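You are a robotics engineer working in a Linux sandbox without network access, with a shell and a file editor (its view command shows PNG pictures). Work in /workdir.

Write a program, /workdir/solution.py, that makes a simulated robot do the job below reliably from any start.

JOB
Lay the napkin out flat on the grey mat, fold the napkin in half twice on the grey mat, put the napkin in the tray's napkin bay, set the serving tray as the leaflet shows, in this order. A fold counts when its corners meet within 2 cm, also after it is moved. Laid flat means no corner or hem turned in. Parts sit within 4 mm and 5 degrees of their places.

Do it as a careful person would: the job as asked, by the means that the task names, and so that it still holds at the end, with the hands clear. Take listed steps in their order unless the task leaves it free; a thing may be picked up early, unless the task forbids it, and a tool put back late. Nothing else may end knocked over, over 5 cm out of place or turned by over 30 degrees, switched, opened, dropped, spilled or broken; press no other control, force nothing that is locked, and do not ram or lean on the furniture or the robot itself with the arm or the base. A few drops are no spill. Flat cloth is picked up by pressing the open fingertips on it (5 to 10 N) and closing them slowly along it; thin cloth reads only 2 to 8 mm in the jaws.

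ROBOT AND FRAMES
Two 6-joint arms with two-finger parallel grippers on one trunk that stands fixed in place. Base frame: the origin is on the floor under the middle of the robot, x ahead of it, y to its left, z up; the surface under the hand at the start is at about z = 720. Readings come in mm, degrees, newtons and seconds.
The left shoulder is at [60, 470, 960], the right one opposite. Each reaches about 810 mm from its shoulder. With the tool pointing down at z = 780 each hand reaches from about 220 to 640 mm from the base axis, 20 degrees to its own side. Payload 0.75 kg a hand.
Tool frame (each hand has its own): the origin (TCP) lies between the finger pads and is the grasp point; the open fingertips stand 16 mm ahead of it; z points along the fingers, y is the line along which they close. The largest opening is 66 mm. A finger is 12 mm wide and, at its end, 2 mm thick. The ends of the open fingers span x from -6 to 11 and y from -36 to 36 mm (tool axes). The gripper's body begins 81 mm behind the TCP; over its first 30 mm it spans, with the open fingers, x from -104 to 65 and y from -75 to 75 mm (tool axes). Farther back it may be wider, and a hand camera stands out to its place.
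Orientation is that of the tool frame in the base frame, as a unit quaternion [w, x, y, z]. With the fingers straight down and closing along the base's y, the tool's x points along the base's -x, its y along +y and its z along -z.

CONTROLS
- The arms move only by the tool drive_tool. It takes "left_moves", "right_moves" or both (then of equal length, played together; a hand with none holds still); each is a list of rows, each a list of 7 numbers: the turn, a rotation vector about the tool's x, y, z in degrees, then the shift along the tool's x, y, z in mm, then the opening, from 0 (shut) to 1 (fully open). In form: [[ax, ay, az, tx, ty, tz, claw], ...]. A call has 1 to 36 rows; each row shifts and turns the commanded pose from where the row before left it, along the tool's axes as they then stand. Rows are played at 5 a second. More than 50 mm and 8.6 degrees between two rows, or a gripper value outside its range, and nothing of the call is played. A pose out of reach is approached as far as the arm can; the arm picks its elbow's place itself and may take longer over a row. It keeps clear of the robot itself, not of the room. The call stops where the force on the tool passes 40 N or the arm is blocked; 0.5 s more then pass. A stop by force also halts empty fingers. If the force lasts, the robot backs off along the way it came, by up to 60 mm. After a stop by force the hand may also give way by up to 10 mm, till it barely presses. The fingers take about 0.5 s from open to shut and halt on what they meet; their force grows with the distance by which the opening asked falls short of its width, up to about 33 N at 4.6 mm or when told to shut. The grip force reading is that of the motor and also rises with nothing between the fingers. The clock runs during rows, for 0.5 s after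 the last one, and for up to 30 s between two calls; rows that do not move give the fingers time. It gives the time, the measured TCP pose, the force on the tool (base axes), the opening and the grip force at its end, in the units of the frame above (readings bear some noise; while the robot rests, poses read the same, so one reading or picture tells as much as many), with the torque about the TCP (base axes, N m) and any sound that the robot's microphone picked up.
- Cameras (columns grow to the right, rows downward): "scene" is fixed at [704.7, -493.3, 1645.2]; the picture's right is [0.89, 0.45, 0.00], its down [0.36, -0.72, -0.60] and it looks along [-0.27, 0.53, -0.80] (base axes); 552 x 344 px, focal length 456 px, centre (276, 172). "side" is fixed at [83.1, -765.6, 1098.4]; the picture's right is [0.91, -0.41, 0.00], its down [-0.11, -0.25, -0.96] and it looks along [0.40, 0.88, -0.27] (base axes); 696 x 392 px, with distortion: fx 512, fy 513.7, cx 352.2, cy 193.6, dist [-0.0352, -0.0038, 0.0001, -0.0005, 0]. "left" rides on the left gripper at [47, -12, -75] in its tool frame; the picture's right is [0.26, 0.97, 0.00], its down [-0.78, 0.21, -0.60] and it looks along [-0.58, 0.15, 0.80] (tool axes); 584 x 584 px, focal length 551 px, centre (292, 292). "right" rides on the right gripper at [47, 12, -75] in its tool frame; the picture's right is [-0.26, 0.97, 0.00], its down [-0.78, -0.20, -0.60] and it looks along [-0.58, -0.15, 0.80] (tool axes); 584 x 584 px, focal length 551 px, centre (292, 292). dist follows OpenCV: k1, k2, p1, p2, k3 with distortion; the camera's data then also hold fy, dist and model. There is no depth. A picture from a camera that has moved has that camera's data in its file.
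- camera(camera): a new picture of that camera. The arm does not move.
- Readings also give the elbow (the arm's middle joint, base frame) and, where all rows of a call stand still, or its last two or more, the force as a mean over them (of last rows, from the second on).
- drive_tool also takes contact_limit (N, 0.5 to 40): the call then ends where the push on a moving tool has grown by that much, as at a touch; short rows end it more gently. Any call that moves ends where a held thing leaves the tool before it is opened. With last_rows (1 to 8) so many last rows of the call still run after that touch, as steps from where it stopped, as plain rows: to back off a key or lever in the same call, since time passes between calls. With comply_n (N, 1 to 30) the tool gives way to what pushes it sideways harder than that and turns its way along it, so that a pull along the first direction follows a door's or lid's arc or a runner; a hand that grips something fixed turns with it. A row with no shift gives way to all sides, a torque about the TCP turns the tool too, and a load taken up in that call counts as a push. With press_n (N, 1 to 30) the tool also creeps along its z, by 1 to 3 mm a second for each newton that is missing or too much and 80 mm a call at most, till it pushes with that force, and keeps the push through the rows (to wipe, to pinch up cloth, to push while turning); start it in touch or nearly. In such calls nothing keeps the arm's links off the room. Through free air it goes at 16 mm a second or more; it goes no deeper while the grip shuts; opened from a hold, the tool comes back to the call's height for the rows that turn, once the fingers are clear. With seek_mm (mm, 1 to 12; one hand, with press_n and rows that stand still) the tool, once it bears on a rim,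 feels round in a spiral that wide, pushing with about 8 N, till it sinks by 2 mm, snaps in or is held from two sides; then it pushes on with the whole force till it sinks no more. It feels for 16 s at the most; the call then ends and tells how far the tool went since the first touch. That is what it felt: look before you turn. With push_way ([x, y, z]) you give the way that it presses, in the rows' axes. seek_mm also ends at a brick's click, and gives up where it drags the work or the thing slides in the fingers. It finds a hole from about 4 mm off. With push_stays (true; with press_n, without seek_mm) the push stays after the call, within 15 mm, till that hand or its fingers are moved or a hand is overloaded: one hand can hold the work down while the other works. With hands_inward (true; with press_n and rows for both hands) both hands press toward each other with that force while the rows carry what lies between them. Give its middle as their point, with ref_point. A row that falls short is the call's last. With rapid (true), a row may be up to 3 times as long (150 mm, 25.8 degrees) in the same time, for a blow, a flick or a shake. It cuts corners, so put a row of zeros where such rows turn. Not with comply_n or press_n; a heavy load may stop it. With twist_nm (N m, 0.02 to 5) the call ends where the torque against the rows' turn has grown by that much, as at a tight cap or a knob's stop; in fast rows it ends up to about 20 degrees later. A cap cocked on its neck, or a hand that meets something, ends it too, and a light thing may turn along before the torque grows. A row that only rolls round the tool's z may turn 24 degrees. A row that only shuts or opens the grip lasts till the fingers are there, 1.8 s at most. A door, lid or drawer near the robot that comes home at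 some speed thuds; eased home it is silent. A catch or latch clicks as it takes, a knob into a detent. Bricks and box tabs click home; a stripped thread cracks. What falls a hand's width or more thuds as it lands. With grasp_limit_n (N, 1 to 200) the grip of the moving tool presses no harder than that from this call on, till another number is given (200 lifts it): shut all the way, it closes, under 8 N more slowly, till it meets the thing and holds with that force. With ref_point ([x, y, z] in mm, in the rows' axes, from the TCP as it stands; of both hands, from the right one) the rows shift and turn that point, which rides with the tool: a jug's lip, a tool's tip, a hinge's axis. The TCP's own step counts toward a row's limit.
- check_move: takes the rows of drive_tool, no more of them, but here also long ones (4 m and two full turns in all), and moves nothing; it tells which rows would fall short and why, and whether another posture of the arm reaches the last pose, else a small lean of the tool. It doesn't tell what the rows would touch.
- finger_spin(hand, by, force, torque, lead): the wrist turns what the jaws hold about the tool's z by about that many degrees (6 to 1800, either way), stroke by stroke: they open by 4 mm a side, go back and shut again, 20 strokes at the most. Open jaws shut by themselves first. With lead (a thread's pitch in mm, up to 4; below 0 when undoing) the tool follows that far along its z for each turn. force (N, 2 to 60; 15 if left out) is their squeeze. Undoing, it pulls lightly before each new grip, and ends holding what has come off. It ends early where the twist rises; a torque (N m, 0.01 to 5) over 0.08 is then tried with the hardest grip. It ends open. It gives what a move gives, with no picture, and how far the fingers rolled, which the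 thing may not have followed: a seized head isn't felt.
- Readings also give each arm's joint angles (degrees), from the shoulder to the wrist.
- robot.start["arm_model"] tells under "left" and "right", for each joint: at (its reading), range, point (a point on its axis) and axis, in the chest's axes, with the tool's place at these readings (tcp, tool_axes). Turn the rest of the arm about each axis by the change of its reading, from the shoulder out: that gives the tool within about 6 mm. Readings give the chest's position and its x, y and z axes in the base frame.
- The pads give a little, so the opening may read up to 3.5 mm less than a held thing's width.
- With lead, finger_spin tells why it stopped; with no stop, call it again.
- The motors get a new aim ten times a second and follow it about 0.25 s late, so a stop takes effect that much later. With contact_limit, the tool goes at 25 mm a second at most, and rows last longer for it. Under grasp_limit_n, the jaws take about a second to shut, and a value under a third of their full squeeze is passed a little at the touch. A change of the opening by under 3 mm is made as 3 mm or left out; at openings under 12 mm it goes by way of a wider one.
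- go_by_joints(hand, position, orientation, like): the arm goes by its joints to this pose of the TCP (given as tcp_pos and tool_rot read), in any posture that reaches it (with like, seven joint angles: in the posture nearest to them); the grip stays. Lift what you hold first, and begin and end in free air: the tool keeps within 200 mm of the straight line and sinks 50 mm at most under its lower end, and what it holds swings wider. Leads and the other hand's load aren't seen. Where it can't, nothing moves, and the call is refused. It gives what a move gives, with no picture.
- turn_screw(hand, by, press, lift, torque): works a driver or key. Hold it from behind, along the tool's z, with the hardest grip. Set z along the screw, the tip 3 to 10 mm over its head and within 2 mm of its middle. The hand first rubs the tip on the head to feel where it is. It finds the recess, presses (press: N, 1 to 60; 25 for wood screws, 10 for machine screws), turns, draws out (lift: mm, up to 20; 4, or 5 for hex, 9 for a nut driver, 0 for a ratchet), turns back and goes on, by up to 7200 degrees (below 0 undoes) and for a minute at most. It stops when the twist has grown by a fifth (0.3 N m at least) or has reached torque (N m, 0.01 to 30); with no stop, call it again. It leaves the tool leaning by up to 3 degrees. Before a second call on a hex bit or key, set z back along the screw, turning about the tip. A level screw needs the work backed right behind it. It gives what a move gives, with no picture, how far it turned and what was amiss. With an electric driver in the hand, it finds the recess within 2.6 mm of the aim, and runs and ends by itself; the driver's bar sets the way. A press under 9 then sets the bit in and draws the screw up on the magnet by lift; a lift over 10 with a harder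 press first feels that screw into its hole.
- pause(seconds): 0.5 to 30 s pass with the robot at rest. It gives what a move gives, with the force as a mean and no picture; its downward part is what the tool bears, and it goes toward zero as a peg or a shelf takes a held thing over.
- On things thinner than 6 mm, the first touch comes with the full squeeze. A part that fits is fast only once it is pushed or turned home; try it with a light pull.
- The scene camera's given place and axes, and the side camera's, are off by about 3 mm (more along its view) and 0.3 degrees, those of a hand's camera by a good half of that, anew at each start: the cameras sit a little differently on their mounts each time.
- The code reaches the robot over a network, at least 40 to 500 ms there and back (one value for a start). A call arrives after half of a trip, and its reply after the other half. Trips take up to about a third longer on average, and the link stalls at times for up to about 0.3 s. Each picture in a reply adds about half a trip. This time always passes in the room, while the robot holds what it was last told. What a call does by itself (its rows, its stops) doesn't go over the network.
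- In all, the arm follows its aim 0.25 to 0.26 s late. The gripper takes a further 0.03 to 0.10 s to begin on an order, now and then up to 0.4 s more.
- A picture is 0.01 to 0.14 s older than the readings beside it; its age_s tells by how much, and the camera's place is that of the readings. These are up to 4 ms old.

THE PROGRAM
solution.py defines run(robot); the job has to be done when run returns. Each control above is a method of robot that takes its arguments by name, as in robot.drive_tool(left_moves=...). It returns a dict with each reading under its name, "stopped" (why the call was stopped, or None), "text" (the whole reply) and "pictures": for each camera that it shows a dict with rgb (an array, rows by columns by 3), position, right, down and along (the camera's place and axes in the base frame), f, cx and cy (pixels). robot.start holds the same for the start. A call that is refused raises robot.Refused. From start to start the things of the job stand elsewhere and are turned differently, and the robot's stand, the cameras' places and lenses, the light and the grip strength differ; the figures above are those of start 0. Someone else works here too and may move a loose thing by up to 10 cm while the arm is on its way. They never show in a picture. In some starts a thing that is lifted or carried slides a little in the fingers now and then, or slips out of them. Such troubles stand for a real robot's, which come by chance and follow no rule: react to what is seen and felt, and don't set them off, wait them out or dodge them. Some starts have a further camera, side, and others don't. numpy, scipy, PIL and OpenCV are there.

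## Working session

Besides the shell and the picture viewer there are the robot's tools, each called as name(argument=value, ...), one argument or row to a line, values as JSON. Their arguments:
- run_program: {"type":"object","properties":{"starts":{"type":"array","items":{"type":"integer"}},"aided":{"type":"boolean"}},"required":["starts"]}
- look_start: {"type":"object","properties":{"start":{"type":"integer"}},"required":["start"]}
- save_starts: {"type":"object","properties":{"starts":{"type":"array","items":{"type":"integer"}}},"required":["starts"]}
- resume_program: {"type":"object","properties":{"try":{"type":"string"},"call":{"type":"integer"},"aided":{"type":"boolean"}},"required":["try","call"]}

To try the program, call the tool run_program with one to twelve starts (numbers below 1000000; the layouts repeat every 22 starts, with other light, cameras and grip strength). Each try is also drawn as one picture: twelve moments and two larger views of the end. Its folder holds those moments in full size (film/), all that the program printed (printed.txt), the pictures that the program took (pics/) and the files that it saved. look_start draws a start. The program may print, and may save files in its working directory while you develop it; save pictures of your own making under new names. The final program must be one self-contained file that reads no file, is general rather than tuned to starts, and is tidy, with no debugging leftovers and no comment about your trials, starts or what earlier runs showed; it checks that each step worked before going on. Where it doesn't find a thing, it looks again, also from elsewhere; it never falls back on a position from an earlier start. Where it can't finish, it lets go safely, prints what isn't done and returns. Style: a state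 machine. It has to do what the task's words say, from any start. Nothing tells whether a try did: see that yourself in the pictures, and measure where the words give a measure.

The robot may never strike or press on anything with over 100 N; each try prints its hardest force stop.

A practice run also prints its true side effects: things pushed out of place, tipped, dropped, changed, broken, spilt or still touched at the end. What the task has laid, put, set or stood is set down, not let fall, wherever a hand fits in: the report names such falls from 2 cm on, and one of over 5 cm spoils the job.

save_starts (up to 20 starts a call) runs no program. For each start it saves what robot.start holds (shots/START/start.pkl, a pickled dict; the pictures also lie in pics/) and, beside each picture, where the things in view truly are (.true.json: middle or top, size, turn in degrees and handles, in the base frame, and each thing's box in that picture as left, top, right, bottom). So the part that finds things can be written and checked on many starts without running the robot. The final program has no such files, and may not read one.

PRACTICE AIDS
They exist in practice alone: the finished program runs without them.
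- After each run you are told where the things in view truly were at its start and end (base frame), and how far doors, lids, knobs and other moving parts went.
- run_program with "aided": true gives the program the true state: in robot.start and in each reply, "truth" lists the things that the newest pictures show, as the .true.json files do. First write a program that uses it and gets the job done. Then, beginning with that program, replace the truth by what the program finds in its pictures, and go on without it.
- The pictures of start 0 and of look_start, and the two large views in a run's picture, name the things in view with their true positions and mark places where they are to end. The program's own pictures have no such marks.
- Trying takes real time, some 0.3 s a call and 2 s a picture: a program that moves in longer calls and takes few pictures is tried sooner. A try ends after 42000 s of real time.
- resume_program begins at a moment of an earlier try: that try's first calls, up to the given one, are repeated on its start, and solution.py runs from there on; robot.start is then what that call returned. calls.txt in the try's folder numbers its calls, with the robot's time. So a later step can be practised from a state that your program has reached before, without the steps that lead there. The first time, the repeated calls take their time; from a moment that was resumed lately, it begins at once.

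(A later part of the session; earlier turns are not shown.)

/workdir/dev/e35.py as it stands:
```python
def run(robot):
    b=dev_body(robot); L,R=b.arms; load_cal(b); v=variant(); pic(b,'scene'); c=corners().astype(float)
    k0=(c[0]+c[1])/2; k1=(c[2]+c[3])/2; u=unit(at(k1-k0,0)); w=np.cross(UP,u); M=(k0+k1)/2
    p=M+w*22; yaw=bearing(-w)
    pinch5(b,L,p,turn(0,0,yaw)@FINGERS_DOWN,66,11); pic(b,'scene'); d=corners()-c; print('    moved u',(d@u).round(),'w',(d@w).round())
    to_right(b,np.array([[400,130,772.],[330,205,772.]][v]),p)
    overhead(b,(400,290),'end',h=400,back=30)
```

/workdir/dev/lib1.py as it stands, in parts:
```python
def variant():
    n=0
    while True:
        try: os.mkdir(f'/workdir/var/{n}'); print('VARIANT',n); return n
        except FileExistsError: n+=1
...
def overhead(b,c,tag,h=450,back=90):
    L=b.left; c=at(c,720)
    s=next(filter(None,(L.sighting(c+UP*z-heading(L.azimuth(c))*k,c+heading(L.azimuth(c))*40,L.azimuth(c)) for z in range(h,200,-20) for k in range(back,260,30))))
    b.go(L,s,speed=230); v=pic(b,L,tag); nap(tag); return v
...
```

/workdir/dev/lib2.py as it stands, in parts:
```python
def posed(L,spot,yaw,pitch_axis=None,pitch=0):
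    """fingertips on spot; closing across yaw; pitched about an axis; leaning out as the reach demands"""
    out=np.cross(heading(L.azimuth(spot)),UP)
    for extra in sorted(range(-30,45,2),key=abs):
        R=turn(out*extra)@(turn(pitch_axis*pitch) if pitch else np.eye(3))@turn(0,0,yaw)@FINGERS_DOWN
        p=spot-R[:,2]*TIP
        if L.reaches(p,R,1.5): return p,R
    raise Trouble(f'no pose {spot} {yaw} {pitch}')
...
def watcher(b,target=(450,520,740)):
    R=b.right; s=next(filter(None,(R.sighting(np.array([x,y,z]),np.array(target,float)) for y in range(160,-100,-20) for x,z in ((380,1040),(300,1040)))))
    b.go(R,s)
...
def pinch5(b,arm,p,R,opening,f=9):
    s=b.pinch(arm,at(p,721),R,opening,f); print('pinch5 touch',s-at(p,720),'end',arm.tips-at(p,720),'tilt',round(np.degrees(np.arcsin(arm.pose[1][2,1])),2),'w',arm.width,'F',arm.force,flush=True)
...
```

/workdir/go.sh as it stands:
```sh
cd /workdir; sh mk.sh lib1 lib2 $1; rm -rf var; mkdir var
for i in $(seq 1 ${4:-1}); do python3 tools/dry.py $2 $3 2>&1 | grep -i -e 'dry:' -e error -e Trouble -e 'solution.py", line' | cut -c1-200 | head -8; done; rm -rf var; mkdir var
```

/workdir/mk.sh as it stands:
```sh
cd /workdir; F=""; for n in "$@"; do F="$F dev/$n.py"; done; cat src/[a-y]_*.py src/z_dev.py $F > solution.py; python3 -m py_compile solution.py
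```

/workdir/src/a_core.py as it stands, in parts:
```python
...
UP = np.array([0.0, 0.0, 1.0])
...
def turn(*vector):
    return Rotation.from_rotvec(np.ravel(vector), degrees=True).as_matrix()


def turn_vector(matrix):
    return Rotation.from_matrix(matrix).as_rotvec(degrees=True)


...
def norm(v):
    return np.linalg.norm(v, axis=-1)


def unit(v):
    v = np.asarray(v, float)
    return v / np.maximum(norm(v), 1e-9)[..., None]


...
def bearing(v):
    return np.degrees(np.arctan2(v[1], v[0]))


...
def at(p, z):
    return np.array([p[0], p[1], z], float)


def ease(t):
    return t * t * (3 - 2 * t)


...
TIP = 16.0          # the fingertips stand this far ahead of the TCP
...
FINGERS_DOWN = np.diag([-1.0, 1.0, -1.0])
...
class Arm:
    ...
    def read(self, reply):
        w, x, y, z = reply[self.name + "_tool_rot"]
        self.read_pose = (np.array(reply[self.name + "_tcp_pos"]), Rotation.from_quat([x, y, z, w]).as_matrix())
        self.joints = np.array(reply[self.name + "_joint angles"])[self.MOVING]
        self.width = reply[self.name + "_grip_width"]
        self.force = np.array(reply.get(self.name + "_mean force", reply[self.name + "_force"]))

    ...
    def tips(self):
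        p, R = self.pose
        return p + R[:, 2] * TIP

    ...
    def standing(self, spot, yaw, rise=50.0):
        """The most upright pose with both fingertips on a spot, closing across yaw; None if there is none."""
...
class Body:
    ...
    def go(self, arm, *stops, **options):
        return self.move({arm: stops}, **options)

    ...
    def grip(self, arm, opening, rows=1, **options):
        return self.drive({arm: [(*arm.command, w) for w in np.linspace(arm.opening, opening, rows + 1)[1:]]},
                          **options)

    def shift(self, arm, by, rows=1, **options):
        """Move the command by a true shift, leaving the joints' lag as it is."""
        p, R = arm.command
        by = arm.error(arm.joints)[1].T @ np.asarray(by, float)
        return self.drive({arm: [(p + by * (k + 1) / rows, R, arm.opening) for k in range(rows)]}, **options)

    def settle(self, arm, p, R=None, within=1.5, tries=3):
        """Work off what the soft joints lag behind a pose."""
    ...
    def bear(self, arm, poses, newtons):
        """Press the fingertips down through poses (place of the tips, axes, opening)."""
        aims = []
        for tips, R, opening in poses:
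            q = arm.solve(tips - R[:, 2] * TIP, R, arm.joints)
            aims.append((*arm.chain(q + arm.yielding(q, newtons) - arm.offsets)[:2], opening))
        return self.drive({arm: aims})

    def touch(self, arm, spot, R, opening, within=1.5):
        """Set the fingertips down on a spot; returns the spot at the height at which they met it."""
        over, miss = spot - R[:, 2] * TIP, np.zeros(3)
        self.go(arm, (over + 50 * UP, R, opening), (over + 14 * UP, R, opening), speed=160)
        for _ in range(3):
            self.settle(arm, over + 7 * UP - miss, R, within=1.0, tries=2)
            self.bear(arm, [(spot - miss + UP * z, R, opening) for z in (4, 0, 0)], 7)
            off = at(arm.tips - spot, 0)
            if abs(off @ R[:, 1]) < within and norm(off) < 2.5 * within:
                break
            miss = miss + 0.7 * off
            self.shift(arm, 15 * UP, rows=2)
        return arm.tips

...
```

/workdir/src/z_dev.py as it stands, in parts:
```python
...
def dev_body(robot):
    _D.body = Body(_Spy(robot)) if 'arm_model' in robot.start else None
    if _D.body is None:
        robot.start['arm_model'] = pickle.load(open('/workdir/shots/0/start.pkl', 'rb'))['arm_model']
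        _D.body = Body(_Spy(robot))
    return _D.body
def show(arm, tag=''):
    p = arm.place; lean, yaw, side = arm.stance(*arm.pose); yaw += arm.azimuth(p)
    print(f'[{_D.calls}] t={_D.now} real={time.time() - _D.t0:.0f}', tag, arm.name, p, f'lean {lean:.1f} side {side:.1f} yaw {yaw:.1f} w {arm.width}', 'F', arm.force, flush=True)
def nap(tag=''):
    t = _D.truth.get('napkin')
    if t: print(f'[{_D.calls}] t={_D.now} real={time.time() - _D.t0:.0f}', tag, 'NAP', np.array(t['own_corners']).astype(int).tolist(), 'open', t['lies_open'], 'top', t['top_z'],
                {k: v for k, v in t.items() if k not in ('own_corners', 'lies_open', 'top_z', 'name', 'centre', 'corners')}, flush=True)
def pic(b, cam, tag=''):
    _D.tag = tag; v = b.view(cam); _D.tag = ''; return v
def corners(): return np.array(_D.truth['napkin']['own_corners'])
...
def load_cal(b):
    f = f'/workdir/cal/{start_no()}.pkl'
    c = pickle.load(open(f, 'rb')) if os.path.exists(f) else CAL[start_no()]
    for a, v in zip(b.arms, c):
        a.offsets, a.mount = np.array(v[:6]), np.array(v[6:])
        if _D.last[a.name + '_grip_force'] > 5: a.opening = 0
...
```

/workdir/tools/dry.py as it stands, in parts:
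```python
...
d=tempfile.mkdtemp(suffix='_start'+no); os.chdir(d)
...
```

```bash
cd /workdir; cat > tools/seq.py <<'E'
import sys,re,glob
f=glob.glob(f'/workdir/runs/{int(sys.argv[1]):03d}_*')[int(sys.argv[5]) if len(sys.argv)>5 else 0]+'/text.txt'; h=sys.argv[2]; a,b=int(sys.argv[3]),int(sys.argv[4])
for blk in open(f).read().split('--- ')[1:]:
    n=int(blk.split()[0])
    if a<=n<=b:
        g=lambda k:(re.search(h+'_'+k+r': (.*)',blk) or [0,''])[1]
        print(blk.split('\n')[0][:60].replace('drive_tool ','').replace('_moves',''),g('tcp_pos'),g('force'),g('mean force'),g('grip_width'),(re.search('stopped: (.*)',blk) or [0,''])[1][:30])
E
python3 tools/seq.py 77 left 1 22; sed -n 66,86p runs/077_start10/text.txt; python3 tools/seq.py 74 left 1 30; cat runs/074*/printed.txt
```

```text
1 camera [('camera', 'scene')]     
2 [('left', 16)] [448.1, 530.8, 754.5] [-6.2, -0.7, 3.0]  65.5 
3 [('left', 1)] [452.4, 533.2, 746.7] [0.5, -0.4, 3.2]  65.5 
4 [('left', 1)] [450.0, 534.7, 744.0] [-0.5, 0.2, 2.4]  65.5 
5 [('left', 3)] [447.2, 531.4, 738.5] [-1.7, -0.3, 5.0]  65.5 
6 [('left', 2)] [444.0, 530.3, 742.4] [6.1, 0.6, -6.2]  65.5 
7 [('left', 1)] [445.5, 534.6, 743.6] [3.6, 0.1, -3.9]  65.5 
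8 [('left', 1)] [448.5, 536.0, 744.2] [-0.4, -0.2, -3.5]  65.5 
9 [('left', 3)] [446.8, 533.3, 738.4] [-7.1, -0.4, 5.7]  65.5 
10 [('left', 2)] [442.9, 532.7, 742.3] [3.8, 1.2, -5.4]  65.5 
11 [('left', 1)] [446.7, 534.3, 743.4] [1.1, -0.7, -4.1]  65.5 
12 [('left', 1)] [453.0, 537.0, 745.4] [-0.5, -0.5, -2.4]  65.5 
13 [('left', 3)] [450.6, 535.6, 738.4] [1.7, 0.9, 2.9]  65.5 
14 [('left', 2)] [446.0, 534.4, 743.1] [6.1, 2.2, -5.9]  65.5 
15 [('left', 16)] [441.0, 531.1, 738.5] [2.4, 0.9, -0.3] [2.52, 0.42, 0.43] 1.7 
16 camera [('camera', 'scene')]     
17 [('left', 30), ('right', 30)] [397.5, 141.4, 786.2] [-4.9, 3.3, 2.7]  1.7 
18 [('left', 1)] [399.1, 138.0, 785.3] [-5.5, 4.6, 2.7]  1.7 
19 camera [('camera', 'scene')]     
20 camera [('camera', 'right')]     
21 [('right', 5)] [406.2, 144.7, 785.0] [-3.1, 8.5, 3.0]  1.7 
22 [('right', 1)] [408.6, 147.6, 784.5] [-4.3, 9.6, 1.4]  1.7 
--- 5 drive_tool [('left_moves', 3)]
time: 233.7
left_tcp_pos: [447.2, 531.4, 738.5]
left_tool_rot: [-0.003, 0.7, 0.714, -0.001]
left_force: [-1.7, -0.3, 5.0]
left_ft_torque: [-0.01, 0.12, -0.02]
left_grip_width: 65.5
left_grip_force: 0.1
left_joint angles: [-8.9, 33.1, 0.0, 110.2, -0.5, 37.0, -97.5]
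left_elbow: [271.1, 503.0, 1179.1]
right_tcp_pos: [291.3, -46.1, 948.1]
right_tool_rot: [0.428, -0.455, 0.739, 0.253]
right_force: [1.8, 1.7, -1.9]
right_ft_torque: [0.01, -0.03, 0.04]
right_grip_width: 30.0
right_grip_force: 0.1
right_joint angles: [61.0, 5.9, 0.0, 126.8, -4.9, -12.3, 3.1]
right_elbow: [104.0, -391.0, 1252.3]
left joints allow a turn about the tool's z of: [70.0, -270.0]
chest position: [0.1, 0.0, 960.0]
chest axes: [[1.0, 0.0, 0.0001], [0.0, 1.0, 0.0], [-0.0001, 0.0, 1.0]]
1 [('left', 17)] [334.3, 397.1, 754.0] [-0.7, -0.2, 3.2]  65.5 
2 [('left', 1)] [330.2, 399.1, 743.6] [1.7, -1.1, 3.4]  65.5 
3 [('left', 1)] [329.4, 399.5, 743.3] [2.2, -0.1, 3.0]  65.5 
4 [('left', 5)] [324.8, 400.2, 737.1] [-2.2, 1.5, 6.6] [-1.46, 1.01, 5.29] 65.5 
5 [('left', 5)] [324.7, 400.2, 737.1] [1.6, 0.6, 10.9] [1.3, -0.25, 10.81] 65.8 
6 [('left', 10)] [326.6, 401.1, 736.7] [6.9, -0.6, 7.7] [5.28, -0.28, 7.64] 0.0 
7 [('left', 5)] [328.0, 398.9, 752.1] [-5.1, 1.0, 2.5]  65.8 
8 [('left', 1)] [330.3, 398.5, 742.4] [-4.3, 0.8, 3.8]  65.8 
9 [('left', 1)] [331.8, 398.8, 742.3] [1.3, -0.1, -0.5]  65.8 
10 [('left', 5)] [328.9, 398.5, 737.5] [0.4, -0.3, 3.1] [0.09, -0.03, 2.98] 65.8 
11 [('left', 5)] [328.3, 398.1, 736.8] [3.3, -1.2, 9.9] [3.07, -0.61, 9.01] 66.1 
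12 [('left', 10)] [329.3, 398.7, 736.7] [6.1, -0.6, 8.4] [4.41, -0.45, 6.12] 0.0 
13 [('left', 5)] [329.0, 397.7, 752.0] [-3.8, 1.5, 2.8]  66.1 
14 [('left', 1)] [331.8, 398.5, 743.9] [-1.4, -0.1, 3.6]  66.1 
15 [('left', 1)] [331.7, 399.9, 742.7] [-1.6, -0.1, 1.8]  66.1 
16 [('left', 5)] [328.4, 398.8, 737.2] [-1.5, 1.0, 2.4] [-1.77, 0.6, 2.56] 66.1 
17 [('left', 5)] [328.4, 398.9, 736.6] [-1.0, 0.9, 8.4] [-1.14, 1.01, 7.32] 66.1 
18 [('left', 10)] [331.4, 399.1, 736.6] [2.7, 0.2, 6.8] [1.84, 0.54, 6.85] 0.0 
19 [('left', 8)] [448.3, 399.9, 751.1] [-5.8, 1.9, 3.2]  65.8 
20 [('left', 1)] [452.7, 398.5, 745.2] [-0.9, 0.1, 2.7]  65.8 
21 [('left', 1)] [451.4, 398.3, 743.5] [0.9, 0.3, 2.8]  65.8 
22 [('left', 5)] [445.8, 399.6, 736.6] [1.3, -0.5, 11.9] [2.34, 0.32, 10.65] 65.8 
23 [('left', 5)] [445.6, 399.7, 736.4] [9.6, -1.7, 18.6] [8.46, -1.49, 19.0] 66.1 
24 [('left', 10)] [444.9, 400.9, 736.4] [8.7, -1.5, 20.2] [8.38, -1.07, 18.68] 0.0 
25 [('left', 5)] [421.0, 400.6, 739.1] [-3.9, 0.0, 10.7]  61.9 
26 [('left', 1)] [440.0, 400.6, 742.6] [-5.1, 1.1, 3.5]  66.1 
27 [('left', 1)] [449.4, 399.6, 743.7] [-4.7, 1.0, 2.7]  66.1 
28 [('left', 5)] [449.4, 399.3, 736.4] [-1.2, -0.9, 11.0] [-0.72, 0.1, 9.53] 65.8 
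29 [('left', 5)] [449.6, 399.5, 736.3] [5.8, -0.7, 24.3] [3.58, -0.6, 22.74] 65.8 
30 [('left', 10)] [448.6, 400.0, 736.2] [-0.6, 0.2, 24.1] [-0.1, -0.43, 22.29] 0.0 
x 330 ratio 0.3 arm [  0.   278.83 109.97   0.     0.    -0.  ] start [ 0.17 -0.23  6.95]
   f 5 dq [0.54 0.7 ] moved [-0.17  0.23  0.34  0.75] off [-4.77  0.48  0.74] tilt -0.91 F [-1.46  1.01  5.29]
   f 10 dq [1.07 1.41] moved [-0.07  0.23  0.04  0.85] off [-4.87  0.49  0.74] tilt -0.83 F [ 1.3  -0.25 10.81]
   f 10 dq [1.07 1.41] moved [ 0.03  0.13 -0.26  0.45] off [-2.86  1.47  0.33] tilt -0.51 F [ 5.28 -0.28  7.64]
x 330 ratio 0.6 arm [  0.   278.83 109.97   0.     0.    -0.  ] start [ 2.56 -0.92  5.95]
   f 5 dq [0.54 0.35] moved [ 0.03 -0.37 -0.66  0.75] off [-0.5  -1.14  1.13] tilt -0.27 F [ 0.09 -0.03  2.98]
   f 10 dq [1.07 0.7 ] moved [ 0.13 -0.37 -0.06  0.65] off [-1.14 -1.54  0.43] tilt -0.43 F [ 3.07 -0.61  9.01]
   f 10 dq [1.07 0.7 ] moved [ 0.23 -0.37  0.44  0.45] off [-0.12 -1.03  0.33] tilt -0.34 F [ 4.41 -0.45  6.12]
x 330 ratio 1.0 arm [  0.   278.83 109.97   0.     0.    -0.  ] start [2.45 0.17 6.35]
   f 5 dq [0.54 0.21] moved [ 0.03 -0.27  0.04  0.65] off [-1.02 -0.88  0.83] tilt -0.34 F [-1.77  0.6   2.56]
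   f 10 dq [1.07 0.42] moved [ 0.13 -0.27 -0.56  0.65] off [-1.03 -0.72  0.23] tilt -0.35 F [-1.14  1.01  7.32]
   f 10 dq [1.07 0.42] moved [ 0.33 -0.67  0.54  0.35] off [ 2.06 -0.63  0.22] tilt -0.1 F [1.84 0.54 6.85]
x 450 ratio 0.3 arm [  0.   396.13 179.7    0.     0.    -0.  ] start [ 1.99 -1.29  7.12]
   f 5 dq [0.76 1.15] moved [-0.1   0.36 -0.06  0.25] off [-3.91  0.1   0.21] tilt -0.52 F [ 2.34  0.32 10.65]
   f 10 dq [1.52 2.3 ] moved [-0.2   0.66  0.04 -0.25] off [-4.03  0.19  0.01] tilt -0.27 F [ 8.46 -1.49 19.  ]
   f 10 dq [1.52 2.3 ] moved [-0.3   0.96 -0.16 -0.45] off [-4.71  1.41  0.  ] tilt -0.19 F [ 8.38 -1.07 18.68]
   STOP drive_tool stopped in row 3 (left hand): the force on the tool passed its limit at 50 N (the readings are from after the stop); the commanded pose is now the measured one
x 450 ratio 0.6 arm [  0.   396.13 179.7    0.     0.    -0.  ] start [-0.26  0.13  7.34]
   f 5 dq [0.76 0.58] moved [ 0.2  -0.14 -0.16  0.05] off [-0.19 -0.22  0.  ] tilt -0.03 F [-0.72  0.1   9.53]
   f 10 dq [1.52 1.15] moved [ 0.2  -0.14 -0.16 -0.05] off [ 0.03  0.01 -0.1 ] tilt 0.05 F [ 3.58 -0.6  22.74]
   f 10 dq [1.52 1.15] moved [ 0.1   0.06 -0.06 -0.05] off [-0.98  0.47 -0.2 ] tilt -0.03 F [-0.1  -0.43 22.29]
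x 450 ratio 1.0 arm [  0.   396.13 179.7    0.     0.    -0.  ] start [ 0.74 -0.41  6.93]
   f 5 dq [0.76 0.35] moved [ 0.2  -0.24 -0.16 -0.05] off [1.06 0.08 0.1 ] tilt 0.13 F [-3.06  0.54 11.57]
   f 10 dq [1.52 0.69] moved [ 0.2  -0.24 -0.16 -0.05] off [ 1.16  0.18 -0.  ] tilt 0.13 F [-0.56 -0.01 22.39]
   STOP drive_tool stopped in row 1 (left hand): the force on the tool passed its limit at 40 N (the readings are from after the stop); the commanded pose is now the measured one
   f 10 dq [1.52 0.69] moved [ 0.2  -0.24 -0.16  0.05] off [0.49 0.1  0.1 ] tilt -0.11 F [-2.7   1.1  22.79]
x 590 ratio 0.3 arm [  0.   534.5  257.51   0.     0.     0.  ] start [1.72 0.39 7.27]
   f 5 dq [1.03 1.65] moved [-0.24  0.64 -0.16 -0.28] off [-2.55  1.11 -0.14] tilt -0.12 F [ 6.95 -0.54 14.16]
   f 10 dq [2.06 3.3 ] moved [-0.34  0.94 -0.06 -0.58] off [-2.93  1.21 -0.24] tilt -0.12 F [11.03 -1.44 22.34]
   f 10 dq [2.06 3.3 ] moved [-0.44  1.14 -0.16 -0.48] off [-3.74  2.3  -0.34] tilt -0.12 F [ 8.77 -0.91 22.81]
   STOP drive_tool stopped in row 2 (left hand): the force on the tool passed its limit at 52 N (the readings are from after the stop); the commanded pose is now the measured one
x 590 ratio 0.6 arm [  0.   534.5  257.51   0.     0.     0.  ] start [ 0.43 -0.33  7.37]
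   f 5 dq [1.03 0.83] moved [ 0.26 -0.36  0.04  0.02] off [ 0.6  -0.53 -0.14] tilt 0.04 F [-4.61  0.83 11.68]
   f 10 dq [2.06 1.65] moved [ 0.26 -0.26  0.04 -0.08] off [ 0.7  -0.46 -0.24] tilt 0.12 F [ 6.35 -0.96 22.73]
   f 10 dq [2.06 1.65] moved [ 0.16 -0.06  0.04  0.12] off [-1.15 -0.54 -0.24] tilt -0.12 F [-2.26  0.12 23.07]
   STOP drive_tool stopped in row 3 (left hand): the force on the tool passed its limit at 48 N (the readings are from after the stop); the commanded pose is now the measured one
x 590 ratio 1.0 arm [  0.   534.5  257.51   0.     0.     0.  ] start [ 1.21 -0.13  6.37]
   f 5 dq [1.03 0.5 ] moved [ 0.16 -0.26 -0.06  0.02] off [0.61 0.29 0.06] tilt 0.12 F [ 2.58 -0.38  9.43]
   f 10 dq [2.06 0.99] moved [ 0.26 -0.26 -0.06 -0.08] off [ 0.51  0.29 -0.04] tilt 0.12 F [ 0.5  -0.06 18.14]
   f 10 dq [2.06 0.99] moved [ 0.26 -0.36 -0.06  0.12] off [ 0.16  0.19 -0.24] tilt -0.04 F [-3.26  0.46 19.35]
```

```bash
cd /workdir; python3 - <<'E'
s=open('src/a_core.py').read()
a=s.index('    def touch(self')
s=s[:a]+'''    def touch(self, arm, spot, R, opening, within=2.0):
        """Set the fingertips down on a spot; returns the spot at the height at which they met it."""
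        over, miss = spot - R[:, 2] * TIP, np.zeros(3)
        self.go(arm, (over + 50 * UP, R, opening), (over + 14 * UP, R, opening), speed=160)
        for tries_left in (2, 1, 0):
            self.settle(arm, over + 8 * UP - miss, R, within=1.0, tries=2)
            self.bear(arm, [(spot - miss + UP * z, R, opening) for z in (4, 0, 0)], 8)
            off = at(arm.tips - spot, 0)
            if not tries_left or abs(off @ R[:, 1]) < within and norm(off) < 2.5 * within:
                return at(spot - miss, arm.tips[2])
            miss = miss + 0.6 * off
            self.shift(arm, 22 * UP, rows=2)

    def pinch(self, arm, spot, R, opening, newtons=9.0, within=2.0):
        """Gather flat cloth between the fingertips."""
        spot = self.touch(arm, spot, R, opening, within)
        widths = [opening, *np.linspace(opening, 0, 2 + int(opening / 5))]
        for _ in range(3):
            if not self.bear(arm, [(spot, R, width) for width in widths], newtons):
                break
            widths = np.linspace(arm.width, 0, 2 + int(arm.width / 5))
        return spot
'''
open('src/a_core.py','w').write(s)
s=open('dev/e35.py').read()
s=s.replace("[[400,130,772.],[330,205,772.]][v]","[[400,130,772.],[400,130,780.]][v]")
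open('dev/e35.py','w').write(s)
E
sh go.sh e35 77 0 2
```

```text
(no output)
```

resume_program(
  try="065_start10",
  call=125,
  aided=true,
)

```text
start 10: the program ran to its end; ended at 267 s after 20 calls; force stops 0; side effects: table napkin is still touched; picture: runs/079_start10/film.png
truly, at the start (base frame, mm): napkin middle [393.0, 200.0, 747.0], its own corners [[318.0, 310.0, 727.0], [327.0, 138.0, 727.0], [386.0, 191.0, 797.0], [496.0, 282.0, 727.0]], 21% lying open; grey mat top [518.0, 570.0, 720.0], turned -90.0 degrees; tray's napkin bay top [384.0, 209.0, 726.0], turned -98.0 degrees; serving tray middle [423.0, 203.0, 730.0], turned -98.0 degrees; oil cruet middle [350.0, -143.0, 767.0], turned 151.0 degrees; yellow stopper middle [411.0, -47.0, 733.0], turned -2.0 degrees; salt pot middle [269.0, -73.0, 743.0], turned 100.0 degrees; blue lid middle [573.0, -166.0, 732.0], turned -26.0 degrees; oregano pot middle [427.0, -177.0, 743.0], turned 14.0 degrees; green lid middle [478.0, -9.0, 732.0], turned 55.0 degrees; pepper pot middle [255.0, -151.0, 743.0], turned -120.0 degrees; black lid middle [566.0, -64.0, 732.0], turned -8.0 degrees; brown carton back wall middle [368.0, -665.0, 731.0], turned to 178.0 degrees (shut 90.0, open 0.0); brown carton back top flap middle [454.0, -665.0, 731.0], turned to 0.0 degrees (shut 90.0, open 0.0); brown carton right wall middle [368.0, -700.0, 724.0], turned to 2.0 degrees (shut 90.0, open 0.0); brown carton back bottom flap middle [281.0, -665.0, 731.0], turned to 0.0 degrees (shut 90.0, open 0.0)
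truly, at the end (base frame, mm): napkin middle [402.0, 201.0, 741.0], its own corners [[339.0, 238.0, 727.0], [375.0, 240.0, 727.0], [542.0, 131.0, 740.0], [537.0, 116.0, 741.0]], 29% lying open; grey mat top [518.0, 570.0, 720.0], turned -90.0 degrees; tray's napkin bay top [384.0, 209.0, 726.0], turned -98.0 degrees; serving tray middle [423.0, 203.0, 730.0], turned -98.0 degrees; oil cruet middle [350.0, -143.0, 767.0], turned 151.0 degrees; yellow stopper middle [411.0, -47.0, 733.0], turned -2.0 degrees; salt pot middle [269.0, -73.0, 743.0], turned 100.0 degrees; blue lid middle [573.0, -166.0, 732.0], turned -26.0 degrees; oregano pot middle [427.0, -177.0, 743.0], turned 14.0 degrees; green lid middle [478.0, -9.0, 732.0], turned 55.0 degrees; pepper pot middle [255.0, -151.0, 743.0], turned -120.0 degrees; black lid middle [566.0, -64.0, 732.0], turned -8.0 degrees; tray leaflet middle [766.0, 28.0, 853.0], turned -89.0 degrees
truly, parts that move: brown carton back wall turns from 90 (shut) to 0 (open) degrees: 178 at the start, 178 to 178 on the way, 178 at the end; brown carton back top flap turns from 90 (shut) to 0 (open) degrees: 0 at the start, 0 to 0 on the way, 0 at the end; brown carton right wall turns from 90 (shut) to 0 (open) degrees: 2 at the start, 2 to 2 on the way, 2 at the end; brown carton back bottom flap turns from 90 (shut) to 0 (open) degrees: 0 at the start, 0 to 0 on the way, 0 at the end
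VARIANT 0
pinch5 touch [0.  0.  1.9] end [-1.2 -3.   1.6] tilt -0.34 w 3.4 F [-0.   0.4  8. ]
    moved u [ 30.  30. -20. -35.] w [-18. -18. -14. -17.]
R stance (np.float64(43.5042190039198), np.float64(29.531553511597664), np.float64(24.645140065720543))
[16] t=261.2 real=206 taken right [398.  125.6 751.4] lean 43.8 side 22.9 yaw 87.2 w 2.2 F [ 0.4 -5.9  0.2]
[20] t=267.2 real=234 end NAP [[339, 238, 727], [375, 240, 727], [542, 131, 740], [537, 116, 741]] open 0.29 top 806.0 {}
```

```bash
cd /workdir; python3 tools/tag.py "[79]" "['a','near!','at!','end']" 400 "(200,640,50,490)" 4
```

```text
(no output)
```

View /workdir/view/m.png

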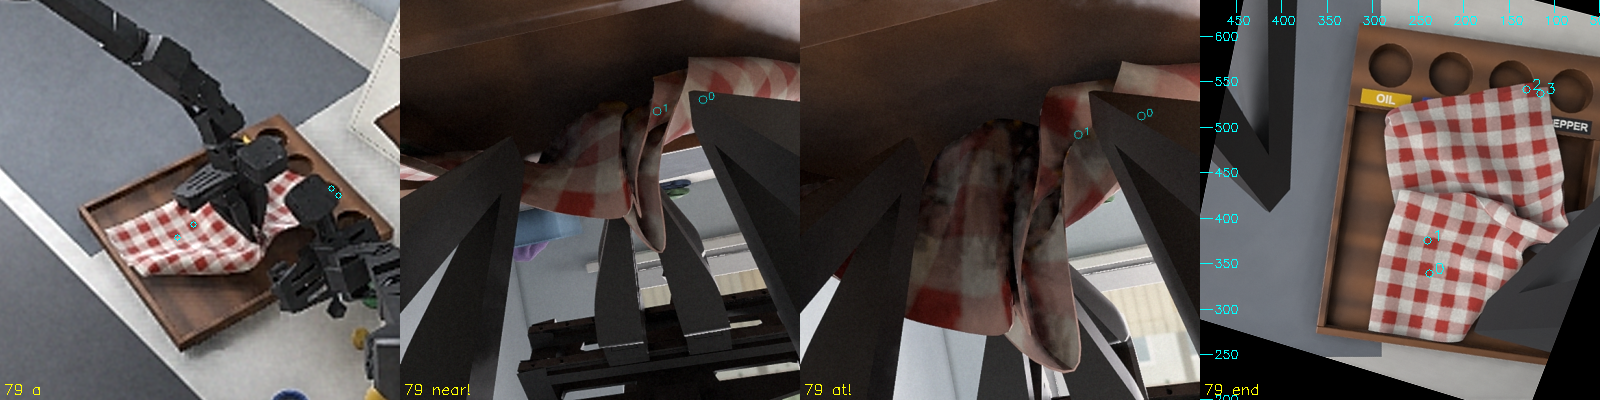

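```bash
cd /workdir; for f in e19 e20 e21 e26 e27 e31 e32 e33; do echo "#### $f"; cat dev/$f.py | cut -c1-260; done
```

```text
#### e19
def run(robot):
    b=dev_body(robot); L,R=b.arms; r=b.robot
    b.go_both([L.aim((400,800,1100),40)],[R.aim((450,-100,1050),40)])
    rng=np.random.default_rng(0); out=[]
    for k in range(260):
        arm=R if k<170 else L
        if k==170: b.go_both([L.aim((450,300,1050),40)],[R.aim((400,-800,1100),40)])
        y=rng.uniform(-250,250) if arm is R else rng.uniform(100,850); z=rng.choice([740,760,790,820,860,900,950]); lean=rng.choice([0,0,20,40,60,80]); roll=rng.choice([0,0,0,-90,-45,45,90,160])
        poses=[]
        for x in range(400,90,-10):
            p=np.array([x,y,z],float); A=arm.attitude(p,lean,roll)
            if arm.reaches(p,A): poses.append((p,A))
            elif poses: break
        if len(poses)<5: continue
        rows=[]; lp,lR=arm.command
        for p,A in poses:
            rows.append([float(v) for v in [*turn_vector(lR.T@A),*(lR.T@(p-lp)),1]]); lp,lR=p,A
        rep=r.check_move(**{arm.name+'_moves':rows}); out.append((arm.name,poses,lean,roll,rep['text']))
        if k<3: print(rep['text'][:600])
    pickle.dump(out,open('probe.pkl','wb'))
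#### e20
def run(robot):
    b=dev_body(robot); L,R=b.arms; load_cal(b); v=variant(); pic(b,'scene'); c=corners()
    a,t,o,along,inside,yaw,h=[(0,1,3,32,12,0,70),(0,1,3,110,12,0,60),(2,1,3,12,32,0,70)][v]
    e=unit(at(c[o]-c[a],0)); f=unit(at(c[t]-c[a],0)); p=c[a]+e*along+f*inside; yaw=near_yaw(L,p,bearing(c[0]-c[1]),0)
    pinch(b,L,p,yaw,opening=40)
    carry(b,L,c[t]+e*along-f*(inside+10),yaw,h,tag='fold')
    let_go(b,L); overhead(b,(470,560),'first',h=560)
#### e21
def run(robot):
    b=dev_body(robot); L,R=b.arms; load_cal(b); v=variant(); pic(b,'scene'); c=corners()
    a,t,o,along,inside=[(3,2,0,32,12),(3,0,2,12,32)][v]
    e=unit(at(c[o]-c[a],0)); f=np.cross(UP,e); f*=np.sign(f@(c[t]-c[a])); p=c[a]+e*along+f*inside
    E=unit(at(c[1]-c[t],0)); F=np.cross(UP,E); F*=np.sign(F@(c[t]-c[a]))
    yaw=near_yaw(L,p,bearing(f if v==0 else e),0); yaw2=yaw+wrap(bearing(E)-bearing(e))
    pinch(b,L,p,yaw,opening=40)
    p=at(L.place,720); q=at(c[t]+E*along-F*(inside-5),720); o=at(c[1],720); S=[]
    for s,z in ((0.06,40),(0.2,80),(0.4,100),(0.6,100),(0.8,80),(0.95,45),(1,12)):
        r=norm(p-o)+(norm(q-o)-norm(p-o))*s; w=bearing(p-o)+wrap(bearing(q-o)-bearing(p-o))*s
        S.append((*L.standing(o+heading(w)*np.sqrt(r*r-z*z)+UP*z,yaw+(yaw2-yaw)*s,0),None))
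    b.go(L,*S[:3],speed=110); pic(b,'scene','mid'); nap('mid'); b.go(L,*S[3:],speed=110); pic(b,'scene','end'); nap('end'); show(L)
    let_go(b,L); overhead(b,(450,540),'second',h=560)
#### e26
def run(robot):
    b=dev_body(robot); L,R=b.arms; load_cal(b); v=variant(); pic(b,'scene'); watcher(b)
    M=corner_over(b,2,1,3,0,60,qe=22,qf=28,watch=v==0); let_go(b,L,30); result(b,'first',M,[(2,1)],(470,540))
    M=corner_over(b,3,0,2,1,(170,70)[v],slack=(5,30)[v],watch=True,qe=20,qf=22); let_go(b,L,30); result(b,'second',M,[(2,1),(3,0)])
#### e27
def run(robot):
    b=dev_body(robot); L,R=b.arms; load_cal(b); pic(b,'scene'); c=corners()
    m=(c[0]+c[1])/2; d=unit(at((c[2]+c[3])/2-m,0)); yaw=bearing(-d)
    A=turn(0,0,yaw)@turn(0,-20,0)@FINGERS_DOWN
    pinch(b,L,m+d*14,yaw,opening=44,R=A)
    H=at(r_edge(b,420,765),905); A=turn(0,0,-90)@turn(0,-20,0)@FINGERS_DOWN
    g=H-UP*24; gp,gR=right_at(b,g,90,lean=85); z=gR[:,2]
    b.go_both([(L.place+UP*70-d*30,L.pose[1],None),(H-A[:,2]*TIP,A,None)],[(g-z*130,gR,66),(g-z*90,gR,66)],speed=130)
    b.settle(L,H-A[:,2]*TIP,tries=1); tip=L.place+L.pose[1][:,2]*TIP; print('L tips',tip); g=tip-UP*22
    pic(b,R,'near!'); pic(b,'scene','lifted'); nap('lifted')
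    b.go(R,(g-z*8,gR,66),speed=100); b.settle(R,g-z*3,tries=1); pic(b,R,'at!'); b.grip(R,0,2); show(R,'taken')
    b.grip(L,40,2); b.go(L,(L.place+UP*60+[0,40,0],None,66)); overhead(b,(430,520),'tent',h=480); c=corners()
    m=(c[2]+c[3])/2; e=unit(at(c[3]-c[2],0)); d=np.cross(UP,e); d*=np.sign(d[1]); print('hem',norm(c[3]-c[2]),m)
    pinch(b,L,m-d*14,bearing(d),opening=44)
    span=372-14-14-6
    def both(x,rad,zr,zl,roll,pitch):
        pr=at(r_edge(b,x,rad),zr); dz=zr+30-zl; pl=at(pr+[0,np.sqrt(span**2-dz**2),0],zl)
        return (*posed(L,pl,90,np.array([0,-1.,0]),pitch),None),(*right_at(b,pr,90,roll,75),None)
    S=[both(520,765,930,945,0,0)]; b.go_both([s[0] for s in S],[s[1] for s in S],speed=130); b.wait(1); pic(b,'scene','hang'); nap('hang')
    S=[both(490,765,890,905,-10,5),both(410,755,850,815,-45,25),both(330,745,815,738,-80,35)]
    b.go_both([s[0] for s in S],[s[1] for s in S],speed=130); pic(b,'scene','laid'); nap('laid'); show(L); show(R); print(R.pose[1].round(2))
    b.grip(R,30,2); b.go(R,(R.place-R.pose[1][:,2]*70+UP*20,None,None),speed=120); pic(b,'scene','dropped'); nap('dropped')
    b.go(L,(L.place+[0,150,3],L.pose[1],None),speed=100); b.grip(L,24,2); b.go(L,(L.place+[-25,0,20],None,None),(L.place+[-25,0,90],None,66),speed=120)
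    overhead(b,(420,560),'strip',h=520,back=30)
#### e31
def run(robot):
    b=dev_body(robot); L,R=b.arms; load_cal(b); v=variant(); pic(b,'scene'); c=corners().astype(float)
    k0=(c[0]+c[1])/2; k1=(c[2]+c[3])/2; u=unit(at(k1-k0,0)); w=np.cross(UP,u); M=(k0+k1)/2
    if v==0:
        p=k0+w*90+u*16; q=k1+w*98-u*16; yaw=near_yaw(L,p,bearing(u))
        pinch3(b,L,p,L.standing(at(p,720),yaw)[1])
        S=[(*posed(L,at(p+(q-p)*s,720+z),yaw,-w,pt),None) for s,z,pt in ((0.06,50,0),(0.2,100,0),(0.5,120,10),(0.8,80,20),(0.95,40,30),(1,16,30))]
        b.go(L,*S[:3],speed=110); pic(b,'scene','a'); b.go(L,*S[3:],speed=110); pic(b,'scene','b'); let_go(b,L,30)
    if v==1:
        p=M+w*85; yaw=bearing(-w)
        pinch3(b,L,p,L.standing(at(p,720),yaw)[1])
        b.go(L,(L.place+UP*215,L.pose[1],None),speed=110); pic(b,'scene','a')
        b.go(L,(L.place+u*40-UP*60,L.pose[1],None),(L.place+u*190-UP*200,L.pose[1],None),speed=110); pic(b,'scene','b'); let_go(b,L,30)
    if v==2:
        p=M+w*20; yaw=bearing(-w)
        pinch3(b,L,p,turn(0,0,yaw)@turn(0,-15,0)@FINGERS_DOWN); pic(b,'scene'); c=corners(); print('sides',norm(c[:,:2]-tips(L)[:2]))
        H=at(r_edge(b,350,750),846); A=turn(0,0,-90)@turn(0,-35,0)@FINGERS_DOWN; g=H-UP*22; gp,gR=right_at(b,g,90,lean=72); z=gR[:,2]; print('H',H)
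        A0=L.pose[1]; o=A0[:,2]*TIP; B=turn(0,0,-90)@turn(0,-15,0)@FINGERS_DOWN
        way=[(at(p,745)-o,A0,None),(at(H+[0,170,0],760)-o,B,None),(at(H,762)-o,B,None)]
        b.go_both(way+[(H-A[:,2]*TIP,A,None)],[(g-z*150,gR,66),(g-z*130,gR,66),(g-z*110,gR,66),(g-z*90,gR,66)],speed=110)
        b.settle(L,H-A[:,2]*TIP,tries=1); g=tips(L)-UP*20; pic(b,'scene','a')
        b.go(R,(g-z*8,gR,66),speed=100); b.settle(R,g-z*3,tries=1); pic(b,R,'b'); b.grip(R,0,2); show(R,'taken')
        b.grip(L,40,2); b.go(L,(L.place+UP*60+[0,40,0],None,66))
    overhead(b,(450,560) if v<2 else (380,350),'end',h=480,back=30)
#### e32
def run(robot):
    b=dev_body(robot); L,R=b.arms; load_cal(b); v=variant(); pic(b,'scene'); c=corners().astype(float); watcher(b,(450,520,730))
    k0=(c[0]+c[1])/2; k1=(c[2]+c[3])/2; u=unit(at(k1-k0,0)); w=np.cross(UP,u); M=(k0+k1)/2
    ins,yaw,op,f=[(10,bearing(u),44,8),(22,bearing(u),36,8),(20,bearing(-w),66,10)][v]
    pinch4(b,L,M+w*ins,turn(0,0,yaw)@FINGERS_DOWN,op,f); pic(b,R,'a!'); print('sides',norm(corners()[:,:2]-tips(L)[:2]))
    b.go(L,(L.place+UP*20-w*40,L.pose[1],None),(L.place+UP*100-w*100,L.pose[1],None),speed=100); pic(b,R,'b!'); print('sides',norm(corners()-tips(L)),L.width); nap()
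#### e33
def run(robot):
    b=dev_body(robot); L,R=b.arms; load_cal(b); v=variant()
    for k,(f,op) in enumerate([[(14,36),(10,66),(10,50),(8,66),(10,36),(14,50),(6,66)],[(20,44),(14,66),(8,50),(14,40),(8,36),(10,66),(20,30)]][v]):
        pic(b,'scene'); c=corners().astype(float)
        k0=(c[0]+c[1])/2; k1=(c[2]+c[3])/2; u=unit(at(k1-k0,0)); w=np.cross(UP,u); M=(k0+k1)/2
        A=turn(0,0,bearing(-w))@FINGERS_DOWN; print('---',f,op,end=' ')
        pinch4(b,L,M+w*22+u*(k%3-1)*7,A,op,f); pic(b,'scene'); d=corners()-c; print('    moved u',(d@u).round(),'w',(d@w).round())
        b.grip(L,op,8,press_n=f,push_way=[0,0,1.]); b.go(L,(L.place+UP*40,None,None)); pic(b,'scene'); d=corners()-c; print('    back u',(d@u).round(),'w',(d@w).round())
    overhead(b,(450,560),'end',h=480,back=30)
```

```bash
cd /workdir; cat runs/063*/printed.txt runs/064*/printed.txt | cut -c1-200; tail -12 runs/063*/calls.txt | cut -c1-100; python3 tools/tag.py "[63,65]" "['dropped','strip']" 400 "(230,790,230,790)" 4
```

```text
VARIANT 0
press [([-3.0, -0.3, 5.6], [-1.7, -0.2], -0.33)]
  w 1.7 off [-1.  -0.4  1. ]
sides [168.9 177.3]
[10] t=193.7 real=54 hang NAP [[508, 126, 760], [491, 144, 758], [518, 489, 768], [535, 484, 761]] open 0.09 top 941.0 {}
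[ 1.1 23.6 78.  -0.4 79.1 92.7] [  46.1   65.6   36.6 -110.6  -29.6  101.6]
[12] t=197.3 real=67 laid NAP [[425, 162, 734], [413, 184, 727], [495, 522, 721], [513, 508, 721]] open 0.38 top 849.0 {}
[12] t=197.3 real=67  left [341.3 532.4 751.5] lean 0.1 side -0.0 yaw 90.2 w 1.7 F [ 1.5 -0.7  3.3]
[12] t=197.3 real=67  right [340.9 210.5 811.9] lean 69.0 side 22.4 yaw 86.0 w 2.0 F [1.8 1.4 2.3]
[-12.3  19.6 134.9  -0.3  25.1  79.3] [ 62.5  67.   53.1 -67.7 -24.8  55.9]
[15] t=202.1 real=84 dropped NAP [[428, 164, 730], [415, 184, 726], [494, 523, 721], [513, 509, 721]] open 0.47 top 752.0 {}
[20] t=212.6 real=108 strip NAP [[378, 341, 762], [373, 337, 739], [542, 652, 721], [557, 636, 721]] open 0.48 top 762.0 {}
VARIANT 1
press [([-3.0, -0.5, 6.0], [-2.2, -0.6], -0.24)]
  w 2.5 off [-1.6 -0.6  1. ]
sides [169.3 178. ]
[10] t=197.4 real=73 hang NAP [[508, 125, 763], [491, 144, 760], [516, 492, 771], [541, 479, 762]] open 0.09 top 942.0 {}
[ 1.2 23.5 77.8 -0.4 79.3 92.6] [  46.    65.6   36.2 -111.1  -30.1  102.4]
[12] t=201.4 real=90 laid NAP [[432, 169, 730], [429, 189, 727], [463, 528, 721], [513, 524, 721]] open 0.42 top 828.0 {}
[12] t=201.4 real=90  left [333.8 533.9 750.5] lean 22.0 side -7.4 yaw 90.8 w 1.7 F [ 0.7 -0.7  2.5]
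[12] t=201.4 real=90  right [339.9 211.5 811.2] lean 68.9 side 22.6 yaw 156.2 w 2.0 F [0.5 1.5 2.2]
[-19.8  17.4 151.1 -46.4 -14.  119.6] [ 62.5  67.3  52.6 -68.3 -24.9 -13.5]
[15] t=206.9 real=112 dropped NAP [[438, 170, 730], [430, 190, 727], [462, 528, 721], [512, 525, 721]] open 0.47 top 748.0 {}
[20] t=218.0 real=142 strip NAP [[377, 342, 761], [375, 336, 739], [503, 658, 721], [552, 644, 721]] open 0.47 top 761.0 {}
106 193.7 s pause
107 193.8 s camera
108 197.3 s drive_tool
109 197.4 s camera
110 198.8 s drive_tool
111 202.1 s drive_tool
112 202.2 s camera
113 205.2 s drive_tool
114 207.4 s drive_tool
115 209.4 s drive_tool
116 212.6 s drive_tool
117 212.7 s camera
```

View /workdir/view/m.png

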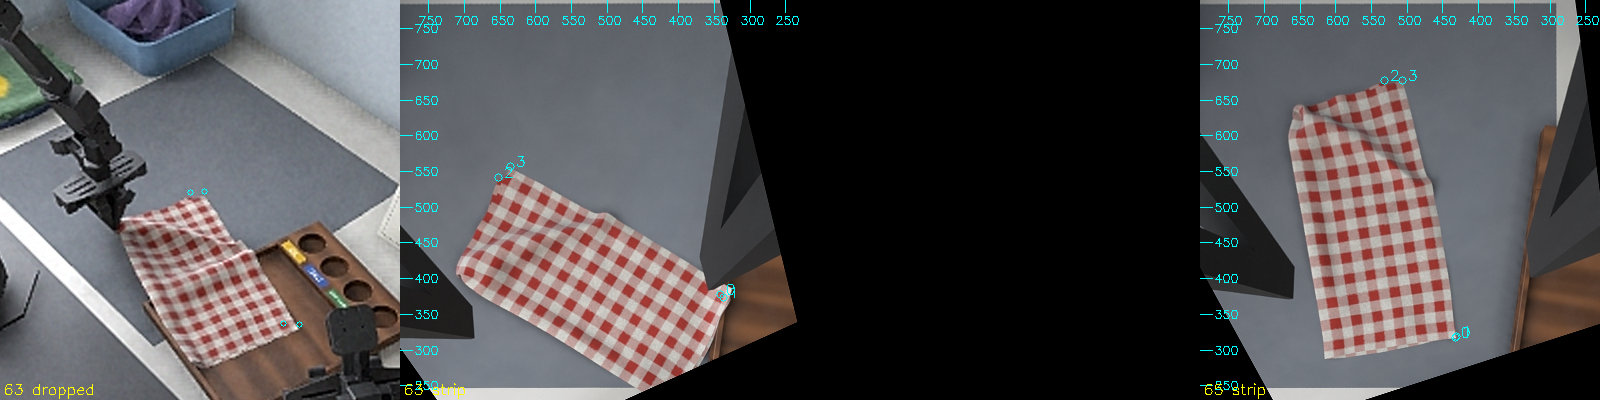

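```bash
cd /workdir; cat >> dev/lib2.py <<'E'
def slide2(b,arm,p,q,yaw,yaw2=None,opening=66,f=7,step=20):
    yaw2=yaw if yaw2 is None else yaw2; p=at(p,721); q=at(q,721)
    s=b.touch(arm,p,arm.standing(p,yaw)[1],opening,within=6); n=int(max(norm(q-p)/step,abs(yaw2-yaw)/4))+2
    A0=arm.standing(p,yaw)[1]; A1=arm.standing(q,yaw2)[1]; t0,t1=[np.degrees(np.arcsin(A[2,0])) for A in (A0,A1)]; P=[]
    for t in ease(np.linspace(0,1,n+1)[1:]):
        P.append((s+(q-p)*t,turn(turn_vector(A1@A0.T)*t)@A0,opening))
    b.bear(arm,P,f); show(arm,'slid'); b.go(arm,(arm.place+UP*50,None,None))
E
cat > dev/e36.py <<'E'
def run(robot):
    b=dev_body(robot); L,R=b.arms; load_cal(b); pic(b,'scene'); nap(); c=corners().astype(float)
    k0=(c[0]+c[1])/2; k1=(c[2]+c[3])/2; u=unit(at(k1-k0,0)); w=np.cross(UP,u); M=(k0+k1)/2
    p=M+w*93+u*40; slide2(b,L,p,p+[130,-40,0],bearing(w)); pic(b,'scene','slid'); nap()
    watcher(b,(450,540,730))
E
sh go.sh e36 77 0 1
```

```text
(no output)
```

resume_program(
  try="065_start10",
  call=125,
  aided=true,
)

```text
start 10: the program ran to its end; ended at 240 s after 9 calls; force stops 0; side effects: none; picture: runs/080_start10/film.png
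truly, at the start (base frame, mm): napkin middle [393.0, 200.0, 747.0], its own corners [[318.0, 310.0, 727.0], [327.0, 138.0, 727.0], [386.0, 191.0, 797.0], [496.0, 282.0, 727.0]], 21% lying open; grey mat top [518.0, 570.0, 720.0], turned -90.0 degrees; tray's napkin bay top [384.0, 209.0, 726.0], turned -98.0 degrees; serving tray middle [423.0, 203.0, 730.0], turned -98.0 degrees; oil cruet middle [350.0, -143.0, 767.0], turned 151.0 degrees; yellow stopper middle [411.0, -47.0, 733.0], turned -2.0 degrees; salt pot middle [269.0, -73.0, 743.0], turned 100.0 degrees; blue lid middle [573.0, -166.0, 732.0], turned -26.0 degrees; oregano pot middle [427.0, -177.0, 743.0], turned 14.0 degrees; green lid middle [478.0, -9.0, 732.0], turned 55.0 degrees; pepper pot middle [255.0, -151.0, 743.0], turned -120.0 degrees; black lid middle [566.0, -64.0, 732.0], turned -8.0 degrees; brown carton back wall middle [368.0, -665.0, 731.0], turned to 178.0 degrees (shut 90.0, open 0.0); brown carton back top flap middle [454.0, -665.0, 731.0], turned to 0.0 degrees (shut 90.0, open 0.0); brown carton right wall middle [368.0, -700.0, 724.0], turned to 2.0 degrees (shut 90.0, open 0.0); brown carton back bottom flap middle [281.0, -665.0, 731.0], turned to 0.0 degrees (shut 90.0, open 0.0)
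truly, at the end (base frame, mm): napkin middle [575.0, 562.0, 723.0], its own corners [[386.0, 485.0, 724.0], [388.0, 482.0, 721.0], [762.0, 492.0, 721.0], [757.0, 471.0, 721.0]], 48% lying open; grey mat top [518.0, 570.0, 720.0], turned -90.0 degrees; tray's napkin bay top [384.0, 209.0, 726.0], turned -98.0 degrees; serving tray middle [423.0, 203.0, 730.0], turned -98.0 degrees; oil cruet middle [350.0, -143.0, 767.0], turned 151.0 degrees; yellow stopper middle [411.0, -47.0, 733.0], turned -2.0 degrees; salt pot middle [269.0, -73.0, 743.0], turned 100.0 degrees; blue lid middle [573.0, -166.0, 732.0], turned -26.0 degrees; oregano pot middle [427.0, -177.0, 743.0], turned 14.0 degrees; green lid middle [478.0, -9.0, 732.0], turned 55.0 degrees; pepper pot middle [255.0, -151.0, 743.0], turned -120.0 degrees; black lid middle [566.0, -64.0, 732.0], turned -8.0 degrees
truly, parts that move: brown carton back wall turns from 90 (shut) to 0 (open) degrees: 178 at the start, 178 to 178 on the way, 178 at the end; brown carton back top flap turns from 90 (shut) to 0 (open) degrees: 0 at the start, 0 to 0 on the way, 0 at the end; brown carton right wall turns from 90 (shut) to 0 (open) degrees: 2 at the start, 2 to 2 on the way, 2 at the end; brown carton back bottom flap turns from 90 (shut) to 0 (open) degrees: 0 at the start, 0 to 0 on the way, 0 at the end
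[1] t=0 real=0  NAP [[263, 515, 723], [265, 512, 721], [636, 522, 721], [631, 502, 721]] open 0.48 top 746.0 {}
[6] t=235.9 real=12 slid left [617.6 567.5 737.4] lean -0.5 side -0.4 yaw 90.2 w 65.2 F [-12.4  -0.5   9.5]
[8] t=237.0 real=15  NAP [[386, 485, 724], [388, 482, 721], [762, 492, 721], [757, 471, 721]] open 0.48 top 745.0 {}
```

```bash
cd /workdir; cat > dev/e37.py <<'E'
def run(robot):
    b=dev_body(robot); L,R=b.arms; load_cal(b); v=variant(); pic(b,'scene'); c=corners().astype(float)
    k0=(c[0]+c[1])/2; k1=(c[2]+c[3])/2; u=unit(at(k1-k0,0)); w=np.cross(UP,u); M=(k0+k1)/2
    p=at(M+w*93,721); yaw=bearing(w); h,pitch,op=[(14,0,66),(22,35,66),(60,35,66)][v]
    pinch5(b,L,p,turn(0,0,yaw)@FINGERS_DOWN,op,10); pic(b,R,'a!'); d=corners()-c; print('    moved u',(d@u).round(),'w',(d@w).round())
    D=372-33-h+10
    def st(s,z,pt): return (*posed(L,at(p-u*s,720+z),yaw,-w,pt),None)
    b.go(L,st(20,h*0.6,pitch*0.3),st(80,h,pitch),speed=80); pic(b,R,'b!')
    b.go(L,st(180,h,pitch),speed=80); pic(b,R,'c!')
    b.go(L,st(D-40,h,pitch),st(D+10,10,pitch),speed=80); pic(b,R,'d!'); nap()
    b.grip(L,24,2); b.go(L,(L.place+UP*20-u*15,None,None),(L.place+UP*90-u*15,None,66),speed=120)
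    overhead(b,(400,560),'end',h=400,back=30)
E
sh go.sh e37 80 -1 3; tail -1 runs/080*/calls.txt
```

```text
  File "/workdir/solution.py", line 943, in run
  File "/workdir/solution.py", line 940, in st
  File "/workdir/solution.py", line 793, in posed
    raise Trouble(f'no pose {spot} {yaw} {pitch}')
<run_path>.Trouble: no pose [228.8 577.4 730. ] 89.69237460962506 0
  File "/workdir/solution.py", line 943, in run
  File "/workdir/solution.py", line 940, in st
  File "/workdir/solution.py", line 793, in posed
    raise Trouble(f'no pose {spot} {yaw} {pitch}')
<run_path>.Trouble: no pose [286.8 577.  742. ] 89.69237460962506 35
  File "/workdir/solution.py", line 943, in run
  File "/workdir/solution.py", line 940, in st
  File "/workdir/solution.py", line 793, in posed
    raise Trouble(f'no pose {spot} {yaw} {pitch}')
<run_path>.Trouble: no pose [274.8 577.1 730. ] 89.69237460962506 35
134 239.6 s drive_tool
```

```bash
cd /workdir; python3 - <<'E'
s=open('dev/e37.py').read()
s=s.replace("[(14,0,66),(22,35,66),(60,35,66)]","[(14,0,66),(30,25,66),(70,25,66)]")
s=s.replace("st(D-40,h,pitch),st(D+10,10,pitch)","st(250,h,pitch*0.8),st(min(D+10,318),10,0)")
open('dev/e37.py','w').write(s)
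E
sh go.sh e37 80 -1 3
```

```text
(no output)
```

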